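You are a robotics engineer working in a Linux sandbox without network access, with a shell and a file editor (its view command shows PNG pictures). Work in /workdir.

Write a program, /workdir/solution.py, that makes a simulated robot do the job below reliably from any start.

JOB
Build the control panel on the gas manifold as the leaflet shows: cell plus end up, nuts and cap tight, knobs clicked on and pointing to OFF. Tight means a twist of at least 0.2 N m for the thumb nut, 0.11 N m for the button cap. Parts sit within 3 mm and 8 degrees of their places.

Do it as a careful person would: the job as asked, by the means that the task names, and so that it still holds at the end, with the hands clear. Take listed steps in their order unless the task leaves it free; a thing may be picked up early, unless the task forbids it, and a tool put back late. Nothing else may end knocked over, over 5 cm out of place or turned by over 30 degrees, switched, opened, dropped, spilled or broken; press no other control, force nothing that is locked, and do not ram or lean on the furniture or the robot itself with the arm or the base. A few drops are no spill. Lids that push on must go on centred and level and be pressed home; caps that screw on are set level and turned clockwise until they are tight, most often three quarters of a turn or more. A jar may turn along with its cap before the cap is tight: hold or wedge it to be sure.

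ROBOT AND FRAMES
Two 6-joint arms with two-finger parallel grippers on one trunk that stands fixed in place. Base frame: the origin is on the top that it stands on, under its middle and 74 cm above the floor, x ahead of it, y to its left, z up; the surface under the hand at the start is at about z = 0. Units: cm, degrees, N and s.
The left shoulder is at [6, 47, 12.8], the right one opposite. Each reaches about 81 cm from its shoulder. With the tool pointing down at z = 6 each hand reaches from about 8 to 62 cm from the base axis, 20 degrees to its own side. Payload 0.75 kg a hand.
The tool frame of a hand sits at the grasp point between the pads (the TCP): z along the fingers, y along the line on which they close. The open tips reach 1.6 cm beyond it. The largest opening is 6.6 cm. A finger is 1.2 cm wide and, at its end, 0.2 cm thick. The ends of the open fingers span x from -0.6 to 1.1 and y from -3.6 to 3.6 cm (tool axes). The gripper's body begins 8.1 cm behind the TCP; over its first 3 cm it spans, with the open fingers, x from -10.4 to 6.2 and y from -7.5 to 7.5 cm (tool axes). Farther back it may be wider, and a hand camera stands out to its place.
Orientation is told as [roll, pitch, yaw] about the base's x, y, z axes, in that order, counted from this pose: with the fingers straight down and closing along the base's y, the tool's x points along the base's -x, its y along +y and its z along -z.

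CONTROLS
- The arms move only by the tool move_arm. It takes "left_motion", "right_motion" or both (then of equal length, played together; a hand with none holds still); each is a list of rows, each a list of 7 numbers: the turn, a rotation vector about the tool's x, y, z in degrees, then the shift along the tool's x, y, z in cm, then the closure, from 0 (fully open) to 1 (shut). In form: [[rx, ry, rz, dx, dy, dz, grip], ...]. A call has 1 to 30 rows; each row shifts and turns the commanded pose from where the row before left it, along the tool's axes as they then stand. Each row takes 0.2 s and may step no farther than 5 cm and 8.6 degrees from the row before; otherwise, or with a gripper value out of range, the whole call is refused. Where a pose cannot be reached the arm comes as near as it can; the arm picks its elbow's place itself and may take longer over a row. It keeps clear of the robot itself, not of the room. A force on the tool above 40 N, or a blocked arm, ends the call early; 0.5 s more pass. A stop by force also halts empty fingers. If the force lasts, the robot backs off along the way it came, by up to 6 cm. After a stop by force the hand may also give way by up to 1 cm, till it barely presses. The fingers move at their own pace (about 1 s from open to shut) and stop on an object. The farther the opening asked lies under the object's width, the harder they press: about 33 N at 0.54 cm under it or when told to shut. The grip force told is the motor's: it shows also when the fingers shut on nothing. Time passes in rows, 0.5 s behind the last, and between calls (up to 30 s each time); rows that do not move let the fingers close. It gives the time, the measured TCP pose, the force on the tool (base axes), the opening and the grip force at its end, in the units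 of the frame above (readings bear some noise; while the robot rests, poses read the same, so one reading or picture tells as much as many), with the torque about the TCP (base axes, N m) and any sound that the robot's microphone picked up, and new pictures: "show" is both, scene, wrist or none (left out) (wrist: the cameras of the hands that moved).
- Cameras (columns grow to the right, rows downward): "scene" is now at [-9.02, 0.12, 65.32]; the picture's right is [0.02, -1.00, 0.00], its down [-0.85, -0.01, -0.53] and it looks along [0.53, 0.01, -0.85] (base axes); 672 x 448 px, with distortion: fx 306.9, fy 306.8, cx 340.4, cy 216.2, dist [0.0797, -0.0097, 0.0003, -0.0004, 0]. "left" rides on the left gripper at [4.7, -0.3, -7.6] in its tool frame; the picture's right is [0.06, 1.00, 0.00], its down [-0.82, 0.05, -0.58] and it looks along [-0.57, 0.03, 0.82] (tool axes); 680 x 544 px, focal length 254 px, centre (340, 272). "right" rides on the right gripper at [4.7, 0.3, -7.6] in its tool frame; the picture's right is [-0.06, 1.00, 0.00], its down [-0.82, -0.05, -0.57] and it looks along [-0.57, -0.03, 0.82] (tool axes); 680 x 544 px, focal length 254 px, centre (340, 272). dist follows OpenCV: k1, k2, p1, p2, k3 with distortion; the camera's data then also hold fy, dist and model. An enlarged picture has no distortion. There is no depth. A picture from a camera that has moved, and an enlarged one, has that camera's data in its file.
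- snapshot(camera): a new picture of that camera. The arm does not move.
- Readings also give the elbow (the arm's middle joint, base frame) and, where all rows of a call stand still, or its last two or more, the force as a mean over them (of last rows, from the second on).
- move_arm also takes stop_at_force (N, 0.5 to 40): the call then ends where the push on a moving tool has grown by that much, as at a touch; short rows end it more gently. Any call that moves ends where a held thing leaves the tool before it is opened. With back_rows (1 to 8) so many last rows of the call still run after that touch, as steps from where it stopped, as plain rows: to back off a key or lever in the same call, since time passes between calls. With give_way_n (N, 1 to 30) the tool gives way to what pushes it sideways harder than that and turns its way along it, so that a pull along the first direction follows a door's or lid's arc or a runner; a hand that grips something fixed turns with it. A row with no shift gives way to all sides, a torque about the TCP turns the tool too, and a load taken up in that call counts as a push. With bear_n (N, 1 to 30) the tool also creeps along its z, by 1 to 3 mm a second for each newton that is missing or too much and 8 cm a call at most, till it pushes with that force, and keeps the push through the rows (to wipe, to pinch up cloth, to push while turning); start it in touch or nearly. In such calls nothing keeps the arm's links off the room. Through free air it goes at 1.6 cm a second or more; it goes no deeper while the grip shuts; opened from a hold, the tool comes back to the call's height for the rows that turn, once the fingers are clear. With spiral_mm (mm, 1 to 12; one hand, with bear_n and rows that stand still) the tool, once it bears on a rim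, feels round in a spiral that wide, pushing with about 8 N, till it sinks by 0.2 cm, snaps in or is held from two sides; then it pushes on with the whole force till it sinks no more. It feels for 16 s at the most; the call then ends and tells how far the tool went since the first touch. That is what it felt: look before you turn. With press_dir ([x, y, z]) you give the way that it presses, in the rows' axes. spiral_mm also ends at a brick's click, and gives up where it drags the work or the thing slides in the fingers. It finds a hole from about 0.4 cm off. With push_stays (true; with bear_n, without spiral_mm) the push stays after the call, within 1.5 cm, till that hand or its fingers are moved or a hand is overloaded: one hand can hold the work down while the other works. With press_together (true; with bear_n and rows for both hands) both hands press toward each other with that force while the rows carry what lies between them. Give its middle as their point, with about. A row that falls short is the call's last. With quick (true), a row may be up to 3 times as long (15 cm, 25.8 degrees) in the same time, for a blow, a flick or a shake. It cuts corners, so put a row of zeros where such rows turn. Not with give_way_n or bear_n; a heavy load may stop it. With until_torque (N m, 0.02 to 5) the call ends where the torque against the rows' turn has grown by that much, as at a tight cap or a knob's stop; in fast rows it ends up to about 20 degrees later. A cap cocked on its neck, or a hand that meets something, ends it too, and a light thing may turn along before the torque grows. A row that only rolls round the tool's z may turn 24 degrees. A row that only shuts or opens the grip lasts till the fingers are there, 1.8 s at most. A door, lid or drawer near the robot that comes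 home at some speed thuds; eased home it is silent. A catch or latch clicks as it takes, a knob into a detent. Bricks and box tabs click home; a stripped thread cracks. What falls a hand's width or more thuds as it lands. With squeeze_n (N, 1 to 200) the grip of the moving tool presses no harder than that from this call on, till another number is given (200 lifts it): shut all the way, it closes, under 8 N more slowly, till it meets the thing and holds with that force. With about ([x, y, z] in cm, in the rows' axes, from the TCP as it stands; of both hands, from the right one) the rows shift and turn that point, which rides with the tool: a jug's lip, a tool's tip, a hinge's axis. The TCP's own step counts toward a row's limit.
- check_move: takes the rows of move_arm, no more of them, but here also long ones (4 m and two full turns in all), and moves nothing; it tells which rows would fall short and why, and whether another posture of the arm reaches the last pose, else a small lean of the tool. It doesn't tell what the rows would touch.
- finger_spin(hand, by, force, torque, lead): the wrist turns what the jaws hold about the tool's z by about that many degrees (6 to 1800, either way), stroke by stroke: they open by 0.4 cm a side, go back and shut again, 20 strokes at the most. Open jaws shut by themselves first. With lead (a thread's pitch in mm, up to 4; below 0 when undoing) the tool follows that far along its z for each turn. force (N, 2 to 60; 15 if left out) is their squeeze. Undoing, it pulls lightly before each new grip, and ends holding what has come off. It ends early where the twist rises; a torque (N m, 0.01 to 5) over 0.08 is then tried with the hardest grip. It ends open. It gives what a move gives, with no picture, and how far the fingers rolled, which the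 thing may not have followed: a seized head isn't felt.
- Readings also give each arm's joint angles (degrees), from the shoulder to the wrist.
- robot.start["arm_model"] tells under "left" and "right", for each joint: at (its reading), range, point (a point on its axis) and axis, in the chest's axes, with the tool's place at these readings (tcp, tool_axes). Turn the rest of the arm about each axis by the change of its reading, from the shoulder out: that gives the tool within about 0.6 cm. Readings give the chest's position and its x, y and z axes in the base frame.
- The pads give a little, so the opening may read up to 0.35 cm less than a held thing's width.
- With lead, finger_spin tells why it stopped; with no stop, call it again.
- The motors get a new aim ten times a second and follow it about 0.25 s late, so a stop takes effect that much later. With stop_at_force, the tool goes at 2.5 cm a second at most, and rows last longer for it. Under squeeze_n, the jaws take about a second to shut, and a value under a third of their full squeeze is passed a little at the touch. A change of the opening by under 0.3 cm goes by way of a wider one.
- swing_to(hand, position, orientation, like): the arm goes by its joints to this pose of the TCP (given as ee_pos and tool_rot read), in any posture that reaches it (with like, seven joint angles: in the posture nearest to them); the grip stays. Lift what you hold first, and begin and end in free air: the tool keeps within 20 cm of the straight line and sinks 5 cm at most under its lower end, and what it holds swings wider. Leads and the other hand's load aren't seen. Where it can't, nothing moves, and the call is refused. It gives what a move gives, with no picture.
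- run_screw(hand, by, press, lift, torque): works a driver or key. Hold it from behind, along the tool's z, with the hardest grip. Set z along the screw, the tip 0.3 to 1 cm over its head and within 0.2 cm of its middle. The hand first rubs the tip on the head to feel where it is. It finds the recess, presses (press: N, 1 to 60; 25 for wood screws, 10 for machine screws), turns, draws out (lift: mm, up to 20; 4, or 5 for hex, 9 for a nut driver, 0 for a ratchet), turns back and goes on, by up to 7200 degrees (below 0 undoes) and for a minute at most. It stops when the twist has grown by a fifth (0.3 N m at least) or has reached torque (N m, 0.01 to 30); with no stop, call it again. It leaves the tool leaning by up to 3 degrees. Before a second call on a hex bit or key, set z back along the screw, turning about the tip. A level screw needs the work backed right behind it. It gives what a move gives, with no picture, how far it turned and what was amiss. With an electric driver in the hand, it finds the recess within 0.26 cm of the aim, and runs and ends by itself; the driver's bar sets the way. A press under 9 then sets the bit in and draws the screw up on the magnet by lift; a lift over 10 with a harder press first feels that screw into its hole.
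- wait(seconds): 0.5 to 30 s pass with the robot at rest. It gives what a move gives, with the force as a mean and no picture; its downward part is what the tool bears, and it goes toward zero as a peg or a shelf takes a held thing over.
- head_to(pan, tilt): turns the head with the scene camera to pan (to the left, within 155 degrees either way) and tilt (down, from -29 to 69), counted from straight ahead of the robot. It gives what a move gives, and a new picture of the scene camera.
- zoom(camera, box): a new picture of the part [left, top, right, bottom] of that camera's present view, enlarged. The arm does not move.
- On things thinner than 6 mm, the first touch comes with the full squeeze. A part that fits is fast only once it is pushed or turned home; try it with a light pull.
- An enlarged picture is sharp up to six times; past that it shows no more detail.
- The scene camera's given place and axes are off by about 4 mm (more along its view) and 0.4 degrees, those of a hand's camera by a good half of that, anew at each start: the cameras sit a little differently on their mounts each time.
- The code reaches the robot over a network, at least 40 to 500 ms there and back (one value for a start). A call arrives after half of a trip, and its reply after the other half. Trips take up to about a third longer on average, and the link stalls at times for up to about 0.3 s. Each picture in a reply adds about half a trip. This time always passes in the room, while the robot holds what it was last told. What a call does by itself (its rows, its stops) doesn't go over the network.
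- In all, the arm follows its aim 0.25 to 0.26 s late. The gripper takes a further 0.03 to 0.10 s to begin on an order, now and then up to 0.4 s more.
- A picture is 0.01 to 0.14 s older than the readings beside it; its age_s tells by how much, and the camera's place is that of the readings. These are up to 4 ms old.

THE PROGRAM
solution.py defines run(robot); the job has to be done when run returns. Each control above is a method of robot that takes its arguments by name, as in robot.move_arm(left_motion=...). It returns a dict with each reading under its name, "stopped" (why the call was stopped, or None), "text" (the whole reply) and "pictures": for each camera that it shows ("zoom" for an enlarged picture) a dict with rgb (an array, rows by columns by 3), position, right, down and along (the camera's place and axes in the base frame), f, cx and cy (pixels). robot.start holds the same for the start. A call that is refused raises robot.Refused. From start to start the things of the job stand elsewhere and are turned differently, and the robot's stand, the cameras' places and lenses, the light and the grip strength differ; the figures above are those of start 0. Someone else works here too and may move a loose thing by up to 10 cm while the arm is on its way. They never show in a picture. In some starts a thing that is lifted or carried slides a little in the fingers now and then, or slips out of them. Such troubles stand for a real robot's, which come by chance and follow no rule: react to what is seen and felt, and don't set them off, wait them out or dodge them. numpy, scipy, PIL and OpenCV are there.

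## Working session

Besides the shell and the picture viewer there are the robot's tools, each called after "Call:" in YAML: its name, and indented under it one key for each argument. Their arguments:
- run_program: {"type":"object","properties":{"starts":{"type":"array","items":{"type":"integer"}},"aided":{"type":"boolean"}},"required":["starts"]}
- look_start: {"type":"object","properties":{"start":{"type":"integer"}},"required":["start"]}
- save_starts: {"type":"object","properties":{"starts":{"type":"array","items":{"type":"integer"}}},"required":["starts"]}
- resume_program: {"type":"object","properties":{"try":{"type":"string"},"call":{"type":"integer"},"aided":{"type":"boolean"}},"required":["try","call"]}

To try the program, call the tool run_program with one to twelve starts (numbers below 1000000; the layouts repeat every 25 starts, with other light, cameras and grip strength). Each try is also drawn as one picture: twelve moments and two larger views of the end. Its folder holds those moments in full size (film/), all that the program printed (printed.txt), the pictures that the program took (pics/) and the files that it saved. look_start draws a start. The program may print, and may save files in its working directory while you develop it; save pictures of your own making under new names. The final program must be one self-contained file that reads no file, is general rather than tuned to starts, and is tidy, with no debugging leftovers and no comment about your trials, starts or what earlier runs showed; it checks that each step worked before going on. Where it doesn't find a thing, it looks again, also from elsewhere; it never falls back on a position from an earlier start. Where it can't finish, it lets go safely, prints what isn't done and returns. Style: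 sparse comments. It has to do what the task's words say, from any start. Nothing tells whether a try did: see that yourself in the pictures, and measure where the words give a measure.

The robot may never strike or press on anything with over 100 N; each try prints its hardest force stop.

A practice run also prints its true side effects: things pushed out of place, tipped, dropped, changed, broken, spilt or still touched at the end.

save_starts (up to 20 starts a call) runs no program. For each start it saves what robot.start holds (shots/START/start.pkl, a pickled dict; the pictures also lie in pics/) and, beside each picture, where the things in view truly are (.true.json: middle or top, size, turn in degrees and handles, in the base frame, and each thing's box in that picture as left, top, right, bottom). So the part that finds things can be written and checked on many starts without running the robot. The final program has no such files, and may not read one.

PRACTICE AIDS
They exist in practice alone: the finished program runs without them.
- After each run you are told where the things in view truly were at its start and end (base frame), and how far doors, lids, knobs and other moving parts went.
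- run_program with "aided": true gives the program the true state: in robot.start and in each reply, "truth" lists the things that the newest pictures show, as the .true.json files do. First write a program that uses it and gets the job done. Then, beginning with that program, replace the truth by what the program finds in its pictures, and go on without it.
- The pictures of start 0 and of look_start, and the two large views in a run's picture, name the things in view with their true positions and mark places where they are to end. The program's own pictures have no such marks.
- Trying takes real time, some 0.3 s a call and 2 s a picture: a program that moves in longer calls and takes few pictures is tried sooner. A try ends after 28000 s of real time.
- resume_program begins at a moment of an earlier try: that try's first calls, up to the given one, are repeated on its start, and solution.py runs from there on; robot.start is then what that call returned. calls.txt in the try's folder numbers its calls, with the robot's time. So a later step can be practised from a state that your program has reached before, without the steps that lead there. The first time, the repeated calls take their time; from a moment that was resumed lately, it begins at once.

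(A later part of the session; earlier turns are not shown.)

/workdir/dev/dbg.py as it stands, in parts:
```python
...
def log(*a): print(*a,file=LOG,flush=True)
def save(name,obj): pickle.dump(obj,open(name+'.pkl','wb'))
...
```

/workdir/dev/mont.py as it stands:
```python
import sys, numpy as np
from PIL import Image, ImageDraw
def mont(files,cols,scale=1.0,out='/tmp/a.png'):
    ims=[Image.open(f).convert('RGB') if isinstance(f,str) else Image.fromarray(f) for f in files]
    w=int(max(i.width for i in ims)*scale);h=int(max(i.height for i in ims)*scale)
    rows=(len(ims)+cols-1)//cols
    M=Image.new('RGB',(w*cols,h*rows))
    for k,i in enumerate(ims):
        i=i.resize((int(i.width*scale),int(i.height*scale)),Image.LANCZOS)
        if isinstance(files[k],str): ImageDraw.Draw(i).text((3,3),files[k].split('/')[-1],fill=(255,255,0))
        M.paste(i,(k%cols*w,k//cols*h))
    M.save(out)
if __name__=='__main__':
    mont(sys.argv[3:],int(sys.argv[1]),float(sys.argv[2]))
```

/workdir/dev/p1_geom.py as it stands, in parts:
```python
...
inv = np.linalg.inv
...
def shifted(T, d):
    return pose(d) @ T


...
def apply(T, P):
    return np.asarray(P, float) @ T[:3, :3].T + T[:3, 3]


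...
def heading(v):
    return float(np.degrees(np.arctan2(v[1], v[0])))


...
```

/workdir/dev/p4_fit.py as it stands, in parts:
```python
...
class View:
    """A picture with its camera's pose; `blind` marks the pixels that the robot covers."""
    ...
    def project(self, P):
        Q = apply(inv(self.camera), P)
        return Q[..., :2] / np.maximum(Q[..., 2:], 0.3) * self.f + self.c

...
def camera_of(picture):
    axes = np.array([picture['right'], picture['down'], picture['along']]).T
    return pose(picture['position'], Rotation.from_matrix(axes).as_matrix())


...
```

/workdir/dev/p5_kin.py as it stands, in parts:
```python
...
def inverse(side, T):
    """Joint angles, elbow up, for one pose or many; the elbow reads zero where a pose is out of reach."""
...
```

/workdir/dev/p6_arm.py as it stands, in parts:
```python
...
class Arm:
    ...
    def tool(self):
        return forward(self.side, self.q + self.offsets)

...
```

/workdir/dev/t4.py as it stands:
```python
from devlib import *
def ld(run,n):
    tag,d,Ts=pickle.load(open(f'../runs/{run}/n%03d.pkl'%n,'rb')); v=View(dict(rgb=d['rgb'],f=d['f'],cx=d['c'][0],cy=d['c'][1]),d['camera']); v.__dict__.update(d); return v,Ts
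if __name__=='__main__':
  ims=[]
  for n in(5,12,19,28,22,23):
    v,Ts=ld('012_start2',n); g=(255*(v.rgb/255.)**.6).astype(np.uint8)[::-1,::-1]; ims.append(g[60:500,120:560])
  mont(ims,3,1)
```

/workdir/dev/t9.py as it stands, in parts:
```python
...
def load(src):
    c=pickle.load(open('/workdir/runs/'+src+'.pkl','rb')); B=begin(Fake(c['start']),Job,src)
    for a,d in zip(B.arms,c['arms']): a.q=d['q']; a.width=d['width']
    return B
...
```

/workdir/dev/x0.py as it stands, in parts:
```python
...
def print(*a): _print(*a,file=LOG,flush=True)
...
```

View /workdir/runs/021_start6/film.png

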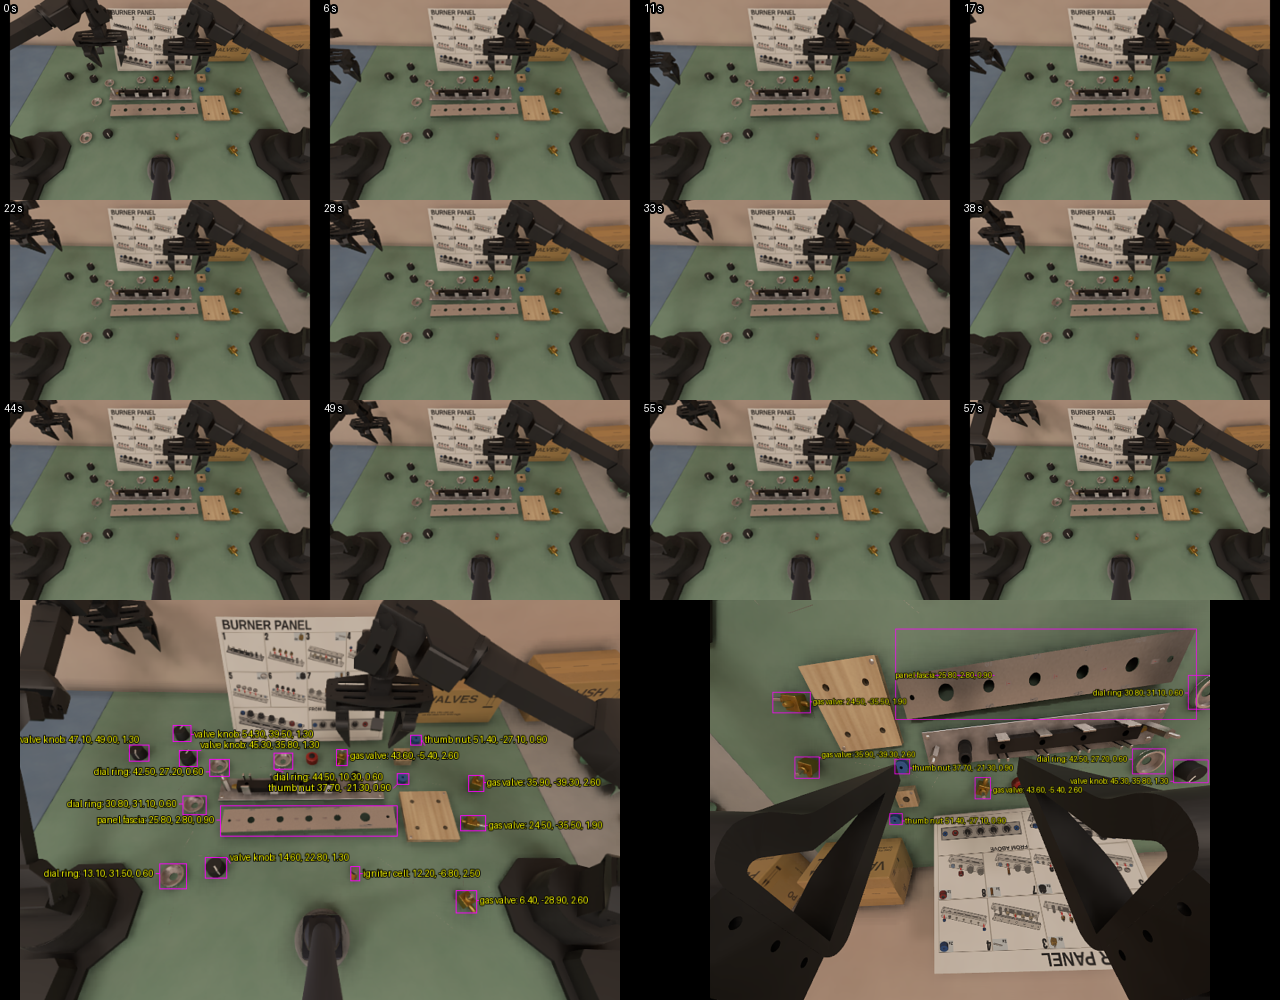

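```bash
cd /workdir/runs; cat 021_start6/log.txt 021_start3/log.txt 021_start11/log.txt | cut -c1-250
```

```text
left -1 20 30 [ 0.   -1.19 -0.85 -0.14 -0.24  0.15] [0.07 0.12]
left 1 22 30 [ 0.47  0.27 -0.    0.06  0.35  0.37] [-0.02 -0.07]
left -1 20 30 [-0.01 -1.18 -0.63 -0.23 -0.58  0.17] [0.08 0.02]
left -1 33 30 [-0.09 -1.99 -0.63 -0.22 -0.49 -0.26] [-0.01  0.18]
left 1 34 30 [ 0.01  0.18 -0.14  0.33  0.37  0.1 ] [-0.09 -0.  ]
left -1 33 30 [ 0.08 -1.8  -0.59 -0.07 -0.3  -0.13] [0.03 0.06]
left -1 43 30 [-0.13 -2.28 -0.74 -0.11 -0.37 -0.17] [0.08 0.06]
left 1 45 30 [ 0.27 -0.13 -0.01  0.05  0.16  0.43] [-0.1  -0.05]
left -1 43 30 [-0.07 -2.42 -0.46 -0.16 -0.12 -0.03] [0.02 0.14]
left -1 49 30 [-0.05 -3.08  0.1  -0.23 -0.67  0.12] [0.18 0.06]
left 1 51 30 [ 0.28 -0.33  0.28 -0.09 -0.03  0.26] [-0.08 -0.08]
left -1 49 30 [ 0.05 -2.52 -0.88 -0.51 -0.07  0.05] [0.04 0.1 ]
       call 19 move_arm {} {'stopped': 'stopped in row 5 (left hand): the force on the tool passed its limit at 105 N (the readings are from after the stop); the commanded pose is now the measured one', 'stops so far': '1, the hardest at 105 N'}
left -1 20 30 [ 0.25 -1.02 -0.69 -0.08 -0.36  0.3 ] [0.06 0.1 ]
left 1 22 30 [-0.15  0.27 -0.06  0.32  0.31 -0.35] [-0.01 -0.07]
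left -1 20 30 [-0.21 -1.12 -0.6  -0.09 -0.19 -0.27] [0.05 0.03]
left -1 33 30 [-0.09 -1.74 -0.81 -0.01 -0.45 -0.39] [-0.    0.16]
left 1 34 30 [ 0.25  0.23 -0.46  0.13  0.66  0.16] [-0.29  0.1 ]
left -1 33 30 [-0.14 -1.57 -0.57 -0.14 -0.57 -0.32] [-0.    0.23]
left -1 43 30 [-0.04 -1.84 -1.01 -0.22 -0.46 -0.17] [0.09 0.05]
left 1 45 30 [ 0.25 -0.24  0.07  0.04  0.19  0.31] [-0.02 -0.07]
left -1 43 30 [ 0.02 -2.53 -0.19 -0.32 -0.5  -0.19] [0.08 0.03]
left -1 49 30 [-0.03 -2.18 -1.29 -0.33 -0.2  -0.15] [0.1  0.02]
left 1 50 30 [ 0.    0.08 -0.77  0.15  0.51 -0.14] [-0.04 -0.11]
       call 18 move_arm {} {'stopped': 'stopped in row 5 (left hand): the force on the tool passed its limit at 46 N (the readings are from after the stop); the commanded pose is now the measured one', 'stops so far': '1, the hardest at 46 N'}
left -1 50 30 [0. 0. 0. 0. 0. 0.] [-0.    0.02]
       call 19 move_arm {} {'stopped': 'stopped in row 2 (left hand): the force on the tool passed its limit at 55 N (the readings are from after the stop); the commanded pose is now the measured one', 'stops so far': '2, the hardest at 55 N'}
left -1 20 30 [-0.09 -1.25 -0.88 -0.18  0.02 -0.26] [0.07 0.03]
left 1 22 30 [ 0.07  0.33 -0.23 -0.06  0.32  0.07] [-0.09 -0.08]
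left -1 20 30 [ 0.14 -1.29 -0.63 -0.3  -0.49  0.02] [0.07 0.06]
left -1 33 30 [-0.02 -1.72 -0.94 -0.38 -0.24  0.02] [0.13 0.03]
left 1 34 30 [ 0.12 -0.02 -0.16  0.22  0.5   0.01] [-0.01 -0.09]
left -1 33 30 [-0.09 -1.56 -1.34 -0.25 -0.01 -0.19] [0.01 0.13]
left -1 43 30 [-0.16 -2.79  0.04 -0.25 -0.54  0.03] [0.08 0.02]
left 1 45 30 [ 0.18 -0.22  0.01  0.05  0.33  0.44] [-0.05 -0.13]
left -1 43 30 [-0.29 -2.34 -0.52 -0.3  -0.75 -0.08] [-0.04  0.24]
left -1 49 30 [-0.24 -2.61 -0.23 -0.38 -0.62 -0.04] [0.07 0.  ]
left 1 51 30 [-0.06 -0.63  1.07  0.14 -0.42 -0.02] [-0.03 -0.09]
left -1 49 30 [-0.15 -3.12 -0.07 -0.28 -0.67  0.04] [0.08 0.04]
       call 19 move_arm {} {'stopped': 'stopped in row 5 (left hand): the force on the tool passed its limit at 95 N (the readings are from after the stop); the commanded pose is now the measured one', 'stops so far': '1, the hardest at 95 N'}
```

```bash
cd /workdir/dev; cat devlib.py | head -40; cat > t14.py <<'EOF'
from t4 import *
import glob
ims=[]
for s in (3,6,9,11,0,5):
    f=sorted(glob.glob(f'../runs/020_start{s}/ck_*.pkl'),key=lambda f:int(f.split('_')[-1][:-4]))[0]
    c=pickle.load(open(f,'rb')); pic=c['start']['pictures']['scene']; v=View(pic,c['err']@camera_of(pic)); M=c['M']
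    print(s,M[:2,3].round(1),round(heading(M[:2,0]),1),[(inv(M)@T)[:2,3].round(1).tolist()+[round(heading((inv(M)@T)[:2,0]),1)] for T in c['furn'][:2]], round(heading(c['furn'][0][:2,0]),1))
    xs=np.arange(60,-5,-.25); ys=np.arange(80,-80,-.25)
    P=np.stack([*np.meshgrid(xs,ys,indexing='ij'),np.zeros((len(xs),len(ys)))],-1)
    im=cv2.remap(v.rgb,v.project(apply(M,P)).astype(np.float32),None,cv2.INTER_LINEAR).copy()
    for x in (20,30,40): im[int((60-x)*4),::6]=(255,255,0)
    ims.append(im)
Image.fromarray(np.vstack([np.hstack(ims[i:i+2]) for i in (0,2,4)])).save('/tmp/a.png')
EOF
python t14.py
```

```text
import pickle, glob, json, sys, os, time
from PIL import Image
from mont import mont
HERE=os.path.dirname(os.path.abspath(__file__))
for _f in sorted(glob.glob(HERE+'/p[0-9]*.py')): exec(compile(open(_f).read(),_f,'exec'))
np.set_printoptions(precision=2, suppress=True, linewidth=220)
def draw(view,items,step=0.15,flip=False,up=1):
    im=cv2.resize(view.rgb,None,fx=up,fy=up,interpolation=cv2.INTER_CUBIC)
    im[cv2.resize(view.blind,None,fx=up,fy=up)>0,2]=90
    for (shape,T),col in zip(items,itertools.cycle([(0,255,255),(255,0,255),(255,255,0)])):
        P,D,w=view.edges(shape,T,step)
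        for u in (view.project(apply(T,P))+.5)*up-.5: im[int(round(u[1])),int(round(u[0]))]=col
    return im[::-1,::-1] if flip else im
3 [30.7 -4.6] 0.6 [[16.2, -4.8, -4.3], [24.4, -44.2, -1.4]] -3.8
6 [35.   5.1] 0.6 [[17.1, -1.7, 0.5], [23.8, -44.1, -1.0]] 1.1
9 [40.5  0.4] 0.7 [[16.4, -3.7, 0.0], [23.4, -43.1, 0.3]] 0.7
11 [35.5  5.2] 0.5 [[15.2, 0.2, -0.0], [23.7, -43.7, -0.6]] 0.5
0 [40.1  0.3] 0.7 [[15.3, 5.2, -2.3], [24.0, -44.1, -1.5]] -1.6
5 [34.6 -4.8] 0.1 [[14.8, 4.0, -5.4], [24.0, -44.2, -1.6]] -5.4
```

View /tmp/a.png

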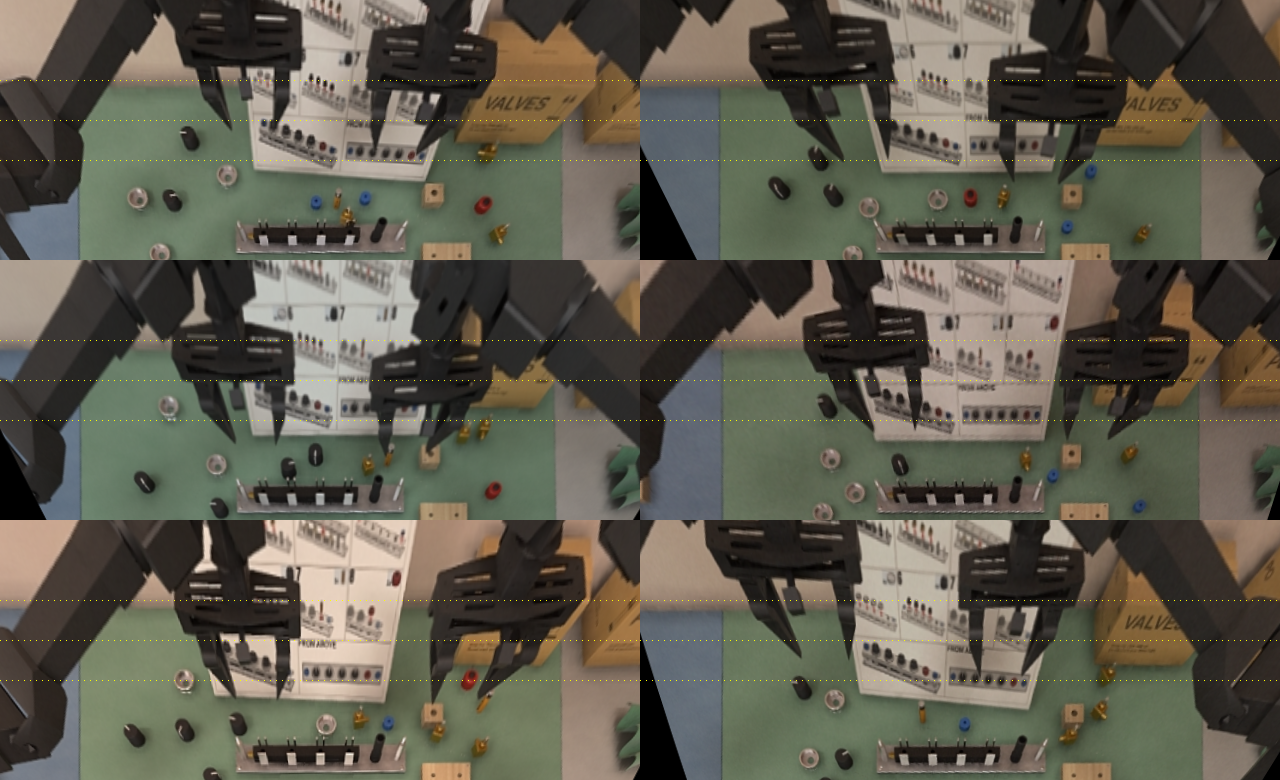

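```bash
cd /workdir/runs
cat > ../dev/show.sh <<'EOF'
#!/bin/bash
# show.sh run_start from to [width]
awk -v a=$2 -v b=$3 '{t=$1+0; if(t>0) on=(t>=a && t<=b); if(on) print}' /workdir/runs/$1/log.txt | grep -v -E "^ck|stops so far': [^,]*(, the hardest at [0-9]* N')?}$" | awk '!/locate/ || !s[$1]++' | cut -c1-${4:-165}
EOF
chmod +x ../dev/show.sh; ../dev/show.sh 020_start7 1110 1470; 
```

```text
1113.5     PLAN knob left [27.81 33.54  1.3 ] 1.0 -> None cost 0.2 width 3.5 lean 0
1116.7 #125 look knob 1.78 [ 0.22 -0.3  -0.03  0.   -0.   -0.19]
1120.7 #126 look knob 1.76 [-0.   -0.   -0.02  0.   -0.   -0.08]
1128.1     grip [-0.   -0.02 -0.02] 3.55 28.0 [0.2 0.2 7.1]
1129.7 #127 hand 0.86 [-0.07 -0.01  0.04 -0.38 -0.38  0.16] 3.55
1134.6 #128 hand 0.86 [ 0.01 -0.    0.04  0.68  1.48  0.14] 3.55
1134.6 #129 site 0.6 [ 0.05 -0.06  0.05  0.02  0.02 -0.2 ]
1138.4 #130 hand 0.48 [  0.03   0.05  -0.05 -15.93  17.89 -81.29] 3.55
1138.4     TROUBLE the knob does not sit well in the hand
1145.1 #131 hand 0.44 [ -0.04   0.01  -0.16 -12.31  13.05 -88.64] 3.55
1151.5     lowered [-0.31 -0.22  0.79 -0.3   0.22  1.32] [-3.8 -3.9  8.9] 0
1155.7 #132 look knob 1.08 [  0.41   0.43   1.83 -79.3  -51.91  21.7 ]
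1155.7     TROUBLE setting down the knob did not stay where it was put
   LOOSE [('knob', 51, 31, 1.8), ('knob', 19, 37, 1.8), ('knob', 36, 32, 1.8), ('cap', 15, -35, 1.8), ('cell', 36, 4, 1.6)]
1164.1 #133 scene
1193.7 #134 locate knob 1.68 [26.99 23.03  1.86] [ 0.45 -0.89 -0.  ] -0.0
1193.7     PLAN knob left [51.22 31.27  1.3 ] 1.0 -> None cost 0.3 width 3.5 lean 0
1204.5 #137 look knob -0.2 [ -0.96   2.37   1.89  77.45  56.34 -32.56]
1204.5     TROUBLE the knob is not where it was
   LOOSE [('knob', 27, 23, 1.7, -0.0), ('knob', 19, 37, 1.8), ('knob', 59, 25, 1.8), ('knob', 36, 32, 1.8), ('cap', 15, -35, 1.8), ('cell', 36, 4, 1.6)]
1214.9 #138 scene
1214.9     PLAN knob left [18.94 37.22  1.3 ] 1.0 -> None cost 0.2 width 3.5 lean 0
1224.9 #139 look knob 1.76 [ 0.36 -0.26 -0.03 -0.   -0.    1.2 ]
1228.8 #140 look knob 1.73 [ 0.01 -0.05  0.01 -0.   -0.   -0.29]
1235.0     grip [-0.09 -0.01 -0.16] 3.44 27.3 [-0.4 -1.4  2.2]
1236.6 #141 hand 0.92 [-0.01  0.01  0.11  0.19  0.49  0.16] 3.44
1242.5 #142 hand 0.91 [ 0.    0.   -0.01  0.01  0.32 -0.37] 3.44
1242.5 #143 site 0.68 [-0.07 -0.02  0.04  0.12  0.12  0.33]
1246.3 #144 hand 0.89 [-0.01 -0.   -0.    0.04 -0.18  0.12] 3.44
1258.3     lowered [ 0.03 -0.58  0.9  -1.34 -0.54  0.44] [ 1.4 -4.  13.2] 6
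1258.3 #145 hand 0.47 [-0.66  0.02 -0.39  0.33  7.04  0.8 ] 3.44
1278.3     lowered [ 0.42 -1.13  0.55 -1.66  0.07 -0.22] [-6.9  2.6 18. ] 1
1279.5     lowered [ 0.41 -1.13  0.53 -1.74  0.12 -0.22] [-6.5  2.6 21.5] 1
1279.5     inserted knob [ 0.41 -1.13  0.53 -1.74  0.12 -0.22] []
1279.5 #146 hand 0.47 [-0.61  0.03 -0.57  1.18  9.82 -2.53] 3.4
1286.4 #147 hand 0.46 [-0.71  0.02 -0.53  0.79  4.91 -0.18] 3.4
1286.4     TROUBLE the knob does not sit well in the hand
1294.2 #148 hand 0.48 [-0.55 -0.01 -0.65  2.29 13.01 -0.91] 3.4
1304.0     lowered [-0.09 -0.11  0.01  0.15 -1.09  0.14] [-3.1  4.7 13.2] 1
1308.3 #149 look knob 1.25 [  0.57  -0.88   1.87 -83.18 -43.82   2.73]
   LOOSE [('knob', 27, 23, 1.7, -0.0), ('knob', 36, 32, 1.8), ('knob', 59, 25, 1.8), ('cap', 15, -35, 1.8), ('knob', 29, 15, 1.6, -0.1), ('cell', 36, 4, 1.6)]
1317.6 #150 scene
1317.6     PLAN knob left [35.79 32.22  1.3 ] 1.0 -> None cost 0.2 width 3.5 lean 0
1328.8 #151 look knob 1.76 [ 0.04 -0.29 -0.05  0.   -0.    1.04]
1332.4 #152 look knob 1.77 [ 0.02 -0.01 -0.01  0.   -0.   -0.09]
1336.7     grip [-0.08  0.01 -0.22] 3.44 28.2 [-1.1  0.2  1.9]
1338.2 #153 hand 0.88 [ 0.01 -0.01  0.07  0.47  0.93  0.18] 3.44
1344.2 #154 hand 0.86 [ 0.01 -0.    0.   -0.26  0.07 -0.36] 3.44
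1344.2 #155 site 0.49 [-0.01 -0.03  0.06 -0.06 -0.    0.23]
1347.9 #156 hand 0.33 [ -0.89  -0.03   0.11   2.39   0.02 -66.1 ] 3.4
1347.9     TROUBLE the knob does not sit well in the hand
1355.3 #157 hand 0.38 [-0.59  0.07 -0.08  0.05 14.46  1.04] 3.4
1360.3     lowered [-0.26 -0.05  0.43 -0.02  0.09 -0.28] [-1.2  0.6 11.4] 2
1364.6 #158 look knob 1.82 [ 0.91 -1.61  0.01 -0.    0.    5.1 ]
   LOOSE [('knob', 27, 23, 1.7, -0.0), ('knob', 22, -2, 1.8), ('knob', 59, 25, 1.8), ('cap', 15, -35, 1.8), ('knob', 29, 15, 1.6, -0.1), ('cell', 36, 4, 1.6)]
1374.7 #159 scene
1374.7     PLAN knob left [22.24 -1.8   1.3 ] 1.0 -> None cost 0.1 width 3.5 lean 0
1386.7 #160 look knob 1.73 [ 0.33  0.04  0.04 -0.   -0.    0.36]
1391.1 #161 look knob 1.69 [-0.03 -0.01  0.01 -0.   -0.    0.18]
1400.8     grip [ 0.   -0.06 -1.19] 3.37 28.1 [ 0.  -0.7 -0.2]
1402.5 #162 hand 0.91 [-0.06  0.02  0.01  0.34 -0.03  5.22] 3.37
1402.5     TROUBLE the knob has slid in the hand
1406.6 #163 hand 0.89 [-0.    0.    0.   -0.02  0.13 -0.16] 3.37
1412.1     lowered [-0.05  0.03 -0.03  0.35 -0.01 -0.04] [ 0.1 -0.7  6.4] 3
1416.4 #164 look knob 1.77 [-0.   -0.08 -0.03 -0.   -0.   -0.07]
   LOOSE [('knob', 27, 23, 1.7, -0.0), ('knob', 22, -2, 1.9), ('knob', 59, 25, 1.8), ('cap', 15, -35, 1.8), ('knob', 29, 15, 1.7, -0.1), ('cell', 36, 4, 1.6)]
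1427.0 #165 scene
1427.0     PLAN knob left [22.17 -1.86  1.3 ] 1.0 -> None cost 0.1 width 3.5 lean 0
1440.0 #166 look knob 1.78 [ 0.31  0.07  0.04 -0.   -0.    0.49]
1444.3 #167 look knob 1.69 [ 0.01  0.03 -0.01 -0.   -0.   -0.15]
1452.6     grip [-0.01 -0.04 -0.29] 3.44 27.6 [-1.5  2.4  1.4]
1454.1 #168 hand 0.9 [-0.02  0.01 -0.01 -0.55 -2.37  1.47] 3.44
1458.8 #169 hand 0.92 [-0.    0.    0.03 -0.19  0.53 -0.54] 3.44
1458.8 #170 site 0.69 [-0.02  0.03 -0.03  0.09 -0.02  0.09]
1462.6 #171 hand 0.39 [  -0.5     0.02   -0.29  -11.63    8.33 -129.45] 3.4
1462.6     TROUBLE the knob does not sit well in the hand
```

```bash
cd /workdir/dev; python mont.py 3 0.6 ../runs/020_start7/n130.jpg ../runs/020_start7/n145.jpg ../runs/020_start7/n156.jpg ../runs/020_start7/n171.jpg ../runs/020_start7/n144.jpg ../runs/020_start9/n0$(grep -B1 "TROUBLE the valve does not sit" ../runs/020_start9/log.txt | head -1 | sed 's/.*#0\([0-9]*\).*/\1/').jpg; ./show.sh 020_start9 170 260; ./show.sh 020_start4 590 700
```

```text
 172.5 #015 hand 0.89 [-0.   -0.   -0.01  0.01 -0.05 -0.11] 2.32
 182.6     lowered [ 0.18  0.36  0.87  0.85 -0.77  0.2 ] [-1.2  0.6 12.4] 8
 182.6 #016 hand 0.93 [-0.05  0.    0.06  0.03 -0.44  0.33] 2.32
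       call 104 move_arm {'bear_n': 10, 'spiral_mm': 3} {'stopped': 'stopped in row 2 (right hand): it sank and bears again, or is held from two sides; the commanded
 192.1     lowered [ 0.13  0.03 -0.03  2.13 -2.16 -0.2 ] [-2.  -1.7 12.8] 3
 192.1     inserted valve [ 0.13  0.03 -0.03  2.13 -2.16 -0.2 ] []
 192.1 #017 hand 0.91 [ 0.05 -0.02 -0.06  0.54  1.34 -0.41] 2.32
 196.0 #018 fitted valve 0.92 [ 0.04 -0.02 -0.09  0.05 -0.16  0.83]
 196.0     PLAN valve right [ 56.89 -39.03   2.6 ] 1.0 -> None cost 4.9 width 2.4 lean 38
 200.8 #019 look valve 1.75 [   0.67   -0.73   -0.15    0.     -0.   -178.06]
 200.8     PLAN valve right [ 57.56 -39.76   2.45] 1.0 -> (array([24.9,  6.5,  0. ]), np.float64(1.0)) cost 5.9 width 2.4 lean 15
 204.7 #020 look valve 1.75 [ 0.02  0.02 -0.04  0.   -0.    0.15]
 208.2 #021 look valve 1.73 [-0.01 -0.01 -0.01  0.   -0.   -0.03]
 211.6     grip [-0.08  0.03 -0.07] 2.32 33.1 [ 0.4 -0.4  6. ]
 213.0 #022 hand 0.35 [ 0.84 -0.    1.36 -0.04 -2.32 -0.41] 1.36
 213.0     TROUBLE the valve does not sit well in the hand
   LOOSE [('fascia', 15, -6, 0.9), ('nut', 28, -11, 1.9), ('nut', 29, -2, 1.9), ('cap', 43, -42, 1.8), ('knob', 37, 25, 1.8), ('knob', 47, 8, 1.8), ('knob', 43, 43, 
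 221.1 #023 scene
 221.1     PLAN valve right [ 56.81 -38.82   2.6 ] 1.0 -> None cost 4.2 width 2.4 lean 38
 237.0 #024 look valve 1.75 [   0.61   -0.68   -0.2    -0.     -0.   -176.61]
 237.0     PLAN valve right [ 57.42 -39.5    2.4 ] 1.0 -> (array([24.9,  6.5,  0. ]), np.float64(1.0)) cost 6.2 width 2.4 lean 15
 245.0 #025 look valve 1.74 [-0.1   0.1  -0.09  0.    0.    0.15]
 248.6 #026 look valve 1.66 [ 0.01 -0.03  0.05  0.   -0.   -0.04]
 256.5     grip [-0.03 -0.04 -0.17] 2.32 32.9 [0.1 0.5 0.2]
 257.9 #027 hand 0.91 [-0.03 -0.    0.02  0.16 -0.25 -0.06] 2.32
 596.0 #073 hand 0.99 [-0.03 -0.01  0.02  0.16 -0.65 -0.03] 2.37
 596.0 #074 site 0.87 [ 0.16 -0.03  0.04 -0.06 -0.02 -0.11]
 598.8 #075 hand 0.98 [-0.02 -0.    0.01  0.11 -0.29 -0.02] 2.37
 606.6     lowered [-0.09 -0.14  1.4   0.04 -0.09  0.14] [-4.1  1.2 11.7] 5
 606.6 #076 hand 1.0 [-0.01  0.    0.01  0.13  0.22 -0.03] 2.37
       call 400 move_arm {'bear_n': 6, 'spiral_mm': 3} {'the left tool went since the first touch': [-0.1, -0.01, -0.02]}
 625.9     lowered [-0.21 -0.06  0.66 -0.53 -1.57 -1.28] [14.3 -4.8  7.3] 2
 625.9     inserted thumb nut [-0.21 -0.06  0.66 -0.53 -1.57 -1.28] []
 625.9 #077 hand 0.99 [-0.01 -0.   -0.06  0.18  1.21 -0.07] 2.3
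 632.2     stroke 0 149 -0.01 False [ 0.05 -0.04  1.65] 2.3
 642.9     TROUBLE stopped in row 2 (left hand): the arm was blocked (hand on something outside); the commanded pose is now the measured one
   LOOSE [('knob', 31, 26, 1.8), ('cell', 55, -43, 1.8), ('knob', 53, 43, 1.7), ('knob', 47, 18, 1.7), ('cap', 64, -29, 1.7), ('knob', 48, 11, 1.7), ('ring', 11, 29,
 651.6 #078 scene
 678.5 #079 locate thumb nut 1.85 [40.23 18.69  6.81] [-0.05 -0.03  1.  ] 5.91
 678.5     PLAN thumb nut left [40.23 18.69  6.81] 1.0 -> None cost 0.1 width 2.5 lean 3
 687.2 #082 look thumb nut 1.96 [-0.1  -0.05  0.13 -0.   -0.    0.36]
 690.4 #083 look thumb nut 1.97 [-0.02  0.02 -0.01 -0.   -0.    0.96]
 694.6     grip [-0.    0.01 -0.19] 2.38 33.3 [-1.1 -0.8  5. ]
 695.5     lowered [-0.01 -0.02  0.7   1.47  3.06 -0.  ] [-1.   0.3  6.4] 1
 695.5 #084 hand 1.0 [-0.04  0.02  0.13  0.28 -0.16 -0.  ] 2.38
 695.5     inserted thumb nut [ 0.03 -0.01  0.57  1.16  3.    0.  ] []
 695.5 #085 hand 1.0 [-0.04 -0.    0.05  0.19 -0.5   0.  ] 2.38
 699.7     stroke 0 149 0.05 False [ 0.18 -0.06  1.52] 2.32
```

View /tmp/a.png

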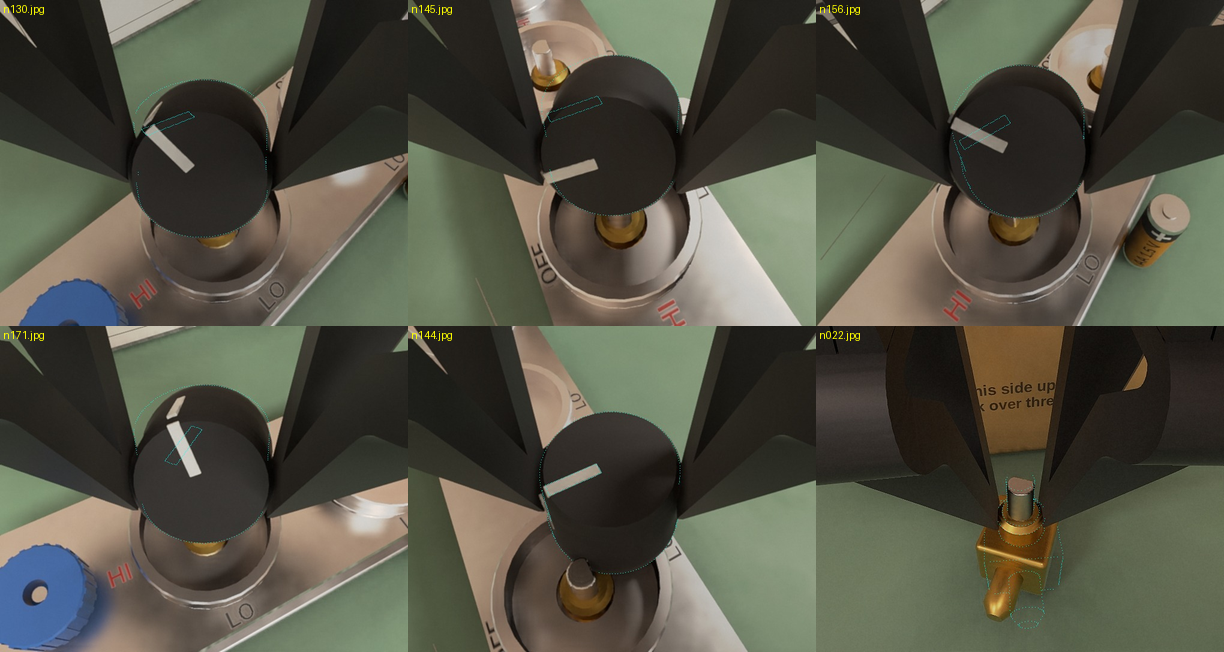

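```bash
cd /workdir/dev; cat > t15.py <<'EOF'
from t4 import *
for run,n in (('020_start7',129),('020_start7',143),('020_start7',155),('020_start7',170),('020_start11',108)):
    v0,Ts=ld(run,n); vh,Th=ld(run,n-1); v1,T1=ld(run,n+1); v2,_=ld(run,n+2)
    seen=Ts[0]; a=v0.tool@Th[0]; b=v1.tool@Th[0]
    print(run[4:],n,seen[:3,3].round(1),'before',(a[:3,3]-seen[:3,3]).round(1),'after',(b[:3,3]-seen[:3,3]).round(2),'q0',v0.q.round(1),'q1',v1.q.round(1), 'goal',(inverse('left',shifted(seen@inv(Th[0]),1.95*Z))-(inverse('left',v1.tool)-v1.q)).round(1))
EOF
python t15.py; grep -n -A8 "1246.3 s" ../runs/020_start7/calls.txt | head -20
```

```text
start7 129 [40.1 13.5  6. ] before [ 2.1 -1.6  1.8] after [ 0.52 -0.02  1.77] q0 [-42.7  43.1  54.8  -3.5  82.6   1.1] q1 [-42.8  36.2  66.2  -3.3  75.5   2.2] goal [-43.1  35.9  66.3  -3.4  76.3   1.7]
start7 143 [40.   6.8  6. ] before [-0.9 -2.1  1.4] after [-1.57 -1.41  0.58] q0 [-50.7  50.9  42.1  -3.4  86.9  67.7] q1 [-50.   48.4  48.1  -5.2  83.3  71.7] goal [-48.1  47.1  47.8  -4.5  84.3  71.5]
start7 155 [40.   6.8  6. ] before [ 1.3 -2.   2.3] after [ 0.09 -0.49  1.04] q0 [-48.7  54.7  33.8  -3.4  91.1  10.7] q1 [-48.7  48.2  47.8  -3.3  82.7  11.2] goal [-48.4  47.   48.   -3.4  83.8  11.2]
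start7 170 [40.  13.6  6. ] before [ 2.5 -1.6  2.6] after [ 0.24 -0.11  1.33] q0 [-41.8  45.4  50.   -4.9  87.1 -13.7] q1 [-42.2  39.5  62.5  -5.1  80.1 -12.9] goal [-42.4  38.6  62.8  -4.9  80.5 -13.5]
start11 108 [35.6 -1.8  5.5] before [ 2.2 -2.3  2.5] after [ 1.03 -0.3   3.05] q0 [-59.2  65.2  17.    1.8  89.9   3.1] q1 [-59.1  51.9  41.1   1.7  76.    3.6] goal [-59.6  52.4  42.    1.2  77.1   3.2]
700:700 1246.3 s move_arm
701-701 1246.6 s zoom
702-702 1247.9 s move_arm
703-703 1249.1 s move_arm
704-704 1250.2 s move_arm
705-705 1251.3 s move_arm
706-706 1252.5 s move_arm
707-707 1253.7 s move_arm
708-708 1254.8 s move_arm
```

```bash
cd /workdir/dev; ./show.sh 020_start9 1790 1830 200; grep -n "PLAN" ../runs/020_start9/log.txt | cut -c1-150 | head -12;  grep LOOSE ../runs/020_start9/log.txt | head -1 | cut -c1-420; cat t9.py t10.py; ./show.sh 020_start8 875 1000;  ./show.sh 020_start0 1365 1390; ./show.sh 020_start6 490 560; ./show.sh 020_start10 120 200
```

```text
1791.0 #206 hand 0.92 [ 0.    0.   -0.   -0.03  0.   -0.05] 3.56
1798.1     lowered [ 0.01  0.06  1.11  0.09 -0.09  0.2 ] [ 0.8  0.4 13.9] 5
1798.1 #207 hand 0.92 [ 0.    0.   -0.   -0.07  0.12 -0.01] 3.56
       call 1064 move_arm {'bear_n': 12, 'spiral_mm': 3} {'stopped': 'stopped in row 2 (right hand): it sank and bears again, or is held from two sides; the commanded pose is now the measured one', 't
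1808.7     lowered [ 0.19 -0.04 -0.16  0.08 -0.36  0.01] [-4.  -6.2 12.1] 5
1808.7     inserted knob [ 0.19 -0.04 -0.16  0.08 -0.36  0.01] ['snap']
1812.4 #208 fitted knob 0.76 [-0.03  0.02  0.35  0.42  0.75 -0.92]
1825.5 #209 locate knob 1.72 [40.55 -6.27  7.26] [-0.07 -0.01  1.  ] 5.83
1825.5     TROUBLE no knob can be taken
   LOOSE [('cap', 43, -42, 1.8), ('cell', 50, -16, 1.7), ('knob', 15, -42, 1.3, -0.1)]
5:  88.2     PLAN valve right [ 47.11 -11.16   2.6 ] 1.0 -> None cost 0.5 width 2.4 lean 0
21: 150.4     PLAN valve right [ 55.23 -34.13   2.6 ] 1.0 -> None cost 1.5 width 2.4 lean 15
37: 196.0     PLAN valve right [ 56.89 -39.03   2.6 ] 1.0 -> None cost 4.9 width 2.4 lean 38
40: 200.8     PLAN valve right [ 57.56 -39.76   2.45] 1.0 -> (array([24.9,  6.5,  0. ]), np.float64(1.0)) cost 5.9 width 2.4 lean 15
49: 221.1     PLAN valve right [ 56.81 -38.82   2.6 ] 1.0 -> None cost 4.2 width 2.4 lean 38
52: 237.0     PLAN valve right [ 57.42 -39.5    2.4 ] 1.0 -> (array([24.9,  6.5,  0. ]), np.float64(1.0)) cost 6.2 width 2.4 lean 15
61: 286.1     PLAN valve left [25.    6.44  2.28] 1.0 -> None cost 0.7 width 2.4 lean 0
75: 327.7     PLAN valve right [ 24.73 -21.47   2.6 ] 1.0 -> None cost 4.4 width 2.4 lean 38
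89: 370.5     PLAN fascia right [14.57 -5.93  0.9 ] 1.0 -> None cost 0.4 width 6.0 lean 0
103: 421.9     PLAN thumb nut right [ 28.16 -10.63   0.85] 1.0 -> None cost 0.1 width 2.5 lean 0
128: 609.8     PLAN thumb nut left [28.74 -1.57  0.85] 1.0 -> None cost 0.1 width 2.5 lean 0
159: 790.0     PLAN thumb nut left [40.18 18.98  6.81] -1.0 -> (array([21.16,  0.33,  1.24]), np.float64(0.0)) cost 15.5 width 2.5 lean 48
   LOOSE [('fascia', 15, -6, 0.9), ('nut', 28, -11, 1.9), ('nut', 29, -2, 1.9), ('cap', 43, -42, 1.8), ('knob', 37, 25, 1.8), ('knob', 47, 8, 1.8), ('knob', 43, 43, 1.8), ('knob', 51, 2, 1.7), ('cell', 50, -16, 1.7), ('ring', 30, 19, 1.6), ('valve', 47, -11, 1.6), ('valve', 55, -34, 1.6), ('ring', 32, 35, 1.6), ('valve', 57, -39, 1.6), ('ring', 48, 26, 1.5), ('ring', 62, 38, 1.5), ('valve', 25, -21, 1.4)]
from devlib import *
exec(open('dbg.py').read().replace("open('log.txt','w')","sys.stdout").replace('KEEP=True','KEEP=False'))
class Fake:
    Refused=Exception
    def __init__(s,start): s.start=start
def load(src):
    c=pickle.load(open('/workdir/runs/'+src+'.pkl','rb')); B=begin(Fake(c['start']),Job,src)
    for a,d in zip(B.arms,c['arms']): a.q=d['q']; a.width=d['width']
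    return B
if __name__=='__main__':
    B=load('018_start11/ck_105'); arm=B.arms[1]; print(arm.tool[:3,3],arm.q)
    th=[t for t in B.loose if t.kind is VALVE and abs(t.middle[1]+10.6)<1][0]; step=STEPS[0]
    leg=plan(B.terrain(th),th,B.manifold@np.array(B.open_places(step)),1.5,lambda s:np.zeros(s))
    goal=arm.raised(th.T@leg.grasp.T,6.5); print(goal,arm.joints_for(goal),arm.joints_for(th.T@leg.grasp.T))
    for h in(0,2,4,8): T=arm.raised(goal,h); print(h,arm.joints_for(T),B.terrain().room(T[None],finger_points(3.7),1),B.terrain().room(T[None],PALM.cloud(2.),1.5))
from t9 import *
for src in sys.argv[1:]:
    B=load(src); step=next(s for s in STEPS if B.open_places(s)); t=time.time()
    print(src,'boxed',[(x.kind.name,x.middle.round(1)) for x in B.loose if B.boxed_in(x)])
    try:
        th,leg=B.next_leg(step); print('   ',th.kind.name,th.middle,th.T[2,2].round(1),leg.hand,round(leg.cost,1),leg.grasp.width,None if leg.stop is None else (leg.stop[:3,3],leg.stop[2,2].round(1)),round(time.time()-t,1))
    except Trouble as e: print(e,time.time()-t)
 876.9 #087 fitted dial ring 0.86 [-0.05 -0.06 -0.02 -0.15 -0.36 -0.01]
 883.1     PLAN dial ring right [18.27  4.35  0.6 ] 1.0 -> None cost 0.1 width 4.8 lean 0
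 889.7 #088 look dial ring 1.17 [ 0.12 -0.03 -0.06 -0.    0.    1.2 ]
 889.7     TROUBLE the dial ring is not where it was
   LOOSE [('knob', 50, 17, 1.9), ('cap', 43, -35, 1.9), ('knob', 51, 35, 1.8), ('knob', 59, 36, 1.8), ('knob', 25, 32, 1.8), ('cell', 36, -42, 1.7), ('ring', 34, 27,
 900.5 #089 scene
 929.6 #090 locate dial ring 1.66 [18.49  4.5   0.77] [ 0.01 -0.01  1.  ] 0.14
 948.9     PLAN dial ring right [18.49  4.5   0.77] 1.0 -> None cost 0.1 width 4.8 lean 1
 954.6 #093 look dial ring 1.06 [-0.12 -0.23 -0.08  0.   -0.    7.75]
 958.0 #094 look dial ring -0.01 [ 0.33 -0.31 -0.04  0.    0.   -0.02]
 958.0     TROUBLE the dial ring is not where it was
   LOOSE [('knob', 59, 36, 1.8), ('cap', 43, -35, 1.8), ('knob', 51, 35, 1.8), ('knob', 50, 17, 1.8), ('knob', 25, 32, 1.8), ('cell', 36, -42, 1.7), ('ring', 22, 0, 
 967.7 #095 scene
 967.7     PLAN dial ring right [21.71 -0.11  0.6 ] 1.0 -> None cost 0.1 width 4.8 lean 0
 981.9 #096 look dial ring 1.39 [ 0.13 -0.   -0.05  0.    0.    3.43]
 985.9 #097 look dial ring 1.3 [ 0.02 -0.01 -0.13 -0.   -0.    3.66]
 995.8     grip [-0.01 -0.03 -0.02] 4.62 32.4 [1.2 2.  0.1]
 997.3 #098 hand 0.95 [-0.    0.    0.1  -0.18 -0.32  0.01] 4.62
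1370.3     PLAN dial ring right [25.32 -0.19  0.6 ] 1.0 -> None cost 0.1 width 4.8 lean 0
1375.8 #127 look dial ring 1.67 [ 0.01  0.2  -0.13  0.    0.    0.24]
1381.5 #128 look dial ring 1.69 [-0.04 -0.04  0.01  0.   -0.   -0.  ]
1386.1     grip [-0.18  0.67 -0.07] 1.09 32.9 [1.6 0.4 5.8]
1386.1     TROUBLE the grip missed the dial ring
   LOOSE [('knob', 45, 46, 1.9), ('cap', 60, -36, 1.9), ('knob', 34, 27, 1.8), ('knob', 48, 21, 1.8), ('knob', 46, 34, 1.8), ('cell', 53, -39, 1.7), ('ring', 28, 39,
 492.7 #046 look valve 1.36 [ 0.07  0.16 -0.14 -0.   -0.    0.14]
 497.4 #047 look valve 1.49 [-0.04 -0.02  0.   -0.    0.    0.01]
 500.9     grip [-0.03  0.01 -0.09] 2.33 26.0 [0.9 0.5 5.5]
 502.5 #048 hand 0.86 [ 0.02 -0.02  0.03  0.34 -1.26 -0.54] 2.33
 509.6 #049 hand 0.89 [ 0.01 -0.   -0.    0.11  0.28 -0.01] 2.33
 514.8     lowered [ 0.19  0.08  1.1   0.3   0.29 -0.22] [ 2.4 -0.7 25.7] 0
 519.0 #050 look valve 0.06 [  0.36   2.4   -1.14  50.65 -83.39 -67.61]
 519.0     TROUBLE the valve did not stay where it was put
   LOOSE [('nut', 38, -21, 1.9), ('nut', 51, -27, 1.9), ('cap', 45, 3, 1.9), ('knob', 45, 36, 1.8), ('knob', 54, 40, 1.8), ('knob', 14, 23, 1.8), ('knob', 46, 50, 1.
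 529.4 #051 scene
 126.2 #001 look dial ring 1.6 [-0.07 -0.09 -0.12  0.   -0.    0.09]
 130.5 #002 look dial ring 1.61 [-0.01  0.04  0.03  0.   -0.   -0.  ]
 135.0     grip [0.03 0.07 0.12] 4.65 33.3 [0.1 0.  5.3]
 136.7 #003 hand 0.94 [-0.03 -0.01 -0.03  0.03 -0.19 -0.06] 4.65
 142.2 #004 hand 0.36 [-0.19  0.   -1.04  0.3   1.08 -0.61] 4.56
 148.4     lowered [ 0.12 -0.05  1.13 -0.28  0.14 -0.25] [ 3.2 -0.3 14.5] 0
 153.0 #005 look dial ring 0.59 [  -0.24   -2.41    2.15    1.97 -126.38 -126.38]
 153.0     TROUBLE the dial ring did not stay where it was put
   LOOSE [('fascia', 23, 2, 0.8), ('nut', 48, -13, 1.9), ('nut', 48, -35, 1.9), ('knob', 51, 43, 1.9), ('cap', 50, -5, 1.9), ('knob', 57, 30, 1.8), ('knob', 29, 39, 
 163.3 #006 scene
 163.3     PLAN valve right [ 36.6  -41.18   2.6 ] 1.0 -> None cost 0.7 width 2.4 lean 0
 183.2 #007 look valve 1.68 [-0.07  0.39 -0.2   0.   -0.   -0.45]
 187.7 #008 look valve 1.71 [ 0.    0.   -0.05 -0.    0.    0.21]
 191.6     grip [-0.13  0.02 -0.11] 2.31 33.1 [1.  0.2 6.5]
 193.2 #009 hand 0.93 [ 0.05 -0.   -0.01 -0.1  -0.08  0.2 ] 2.31
 198.8 #010 hand 0.92 [ 0.01 -0.01 -0.02  0.12  0.05  0.02] 2.31
 198.8 #011 site 0.93 [ 0.13  0.03 -0.09  0.06 -0.05  0.07]
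```

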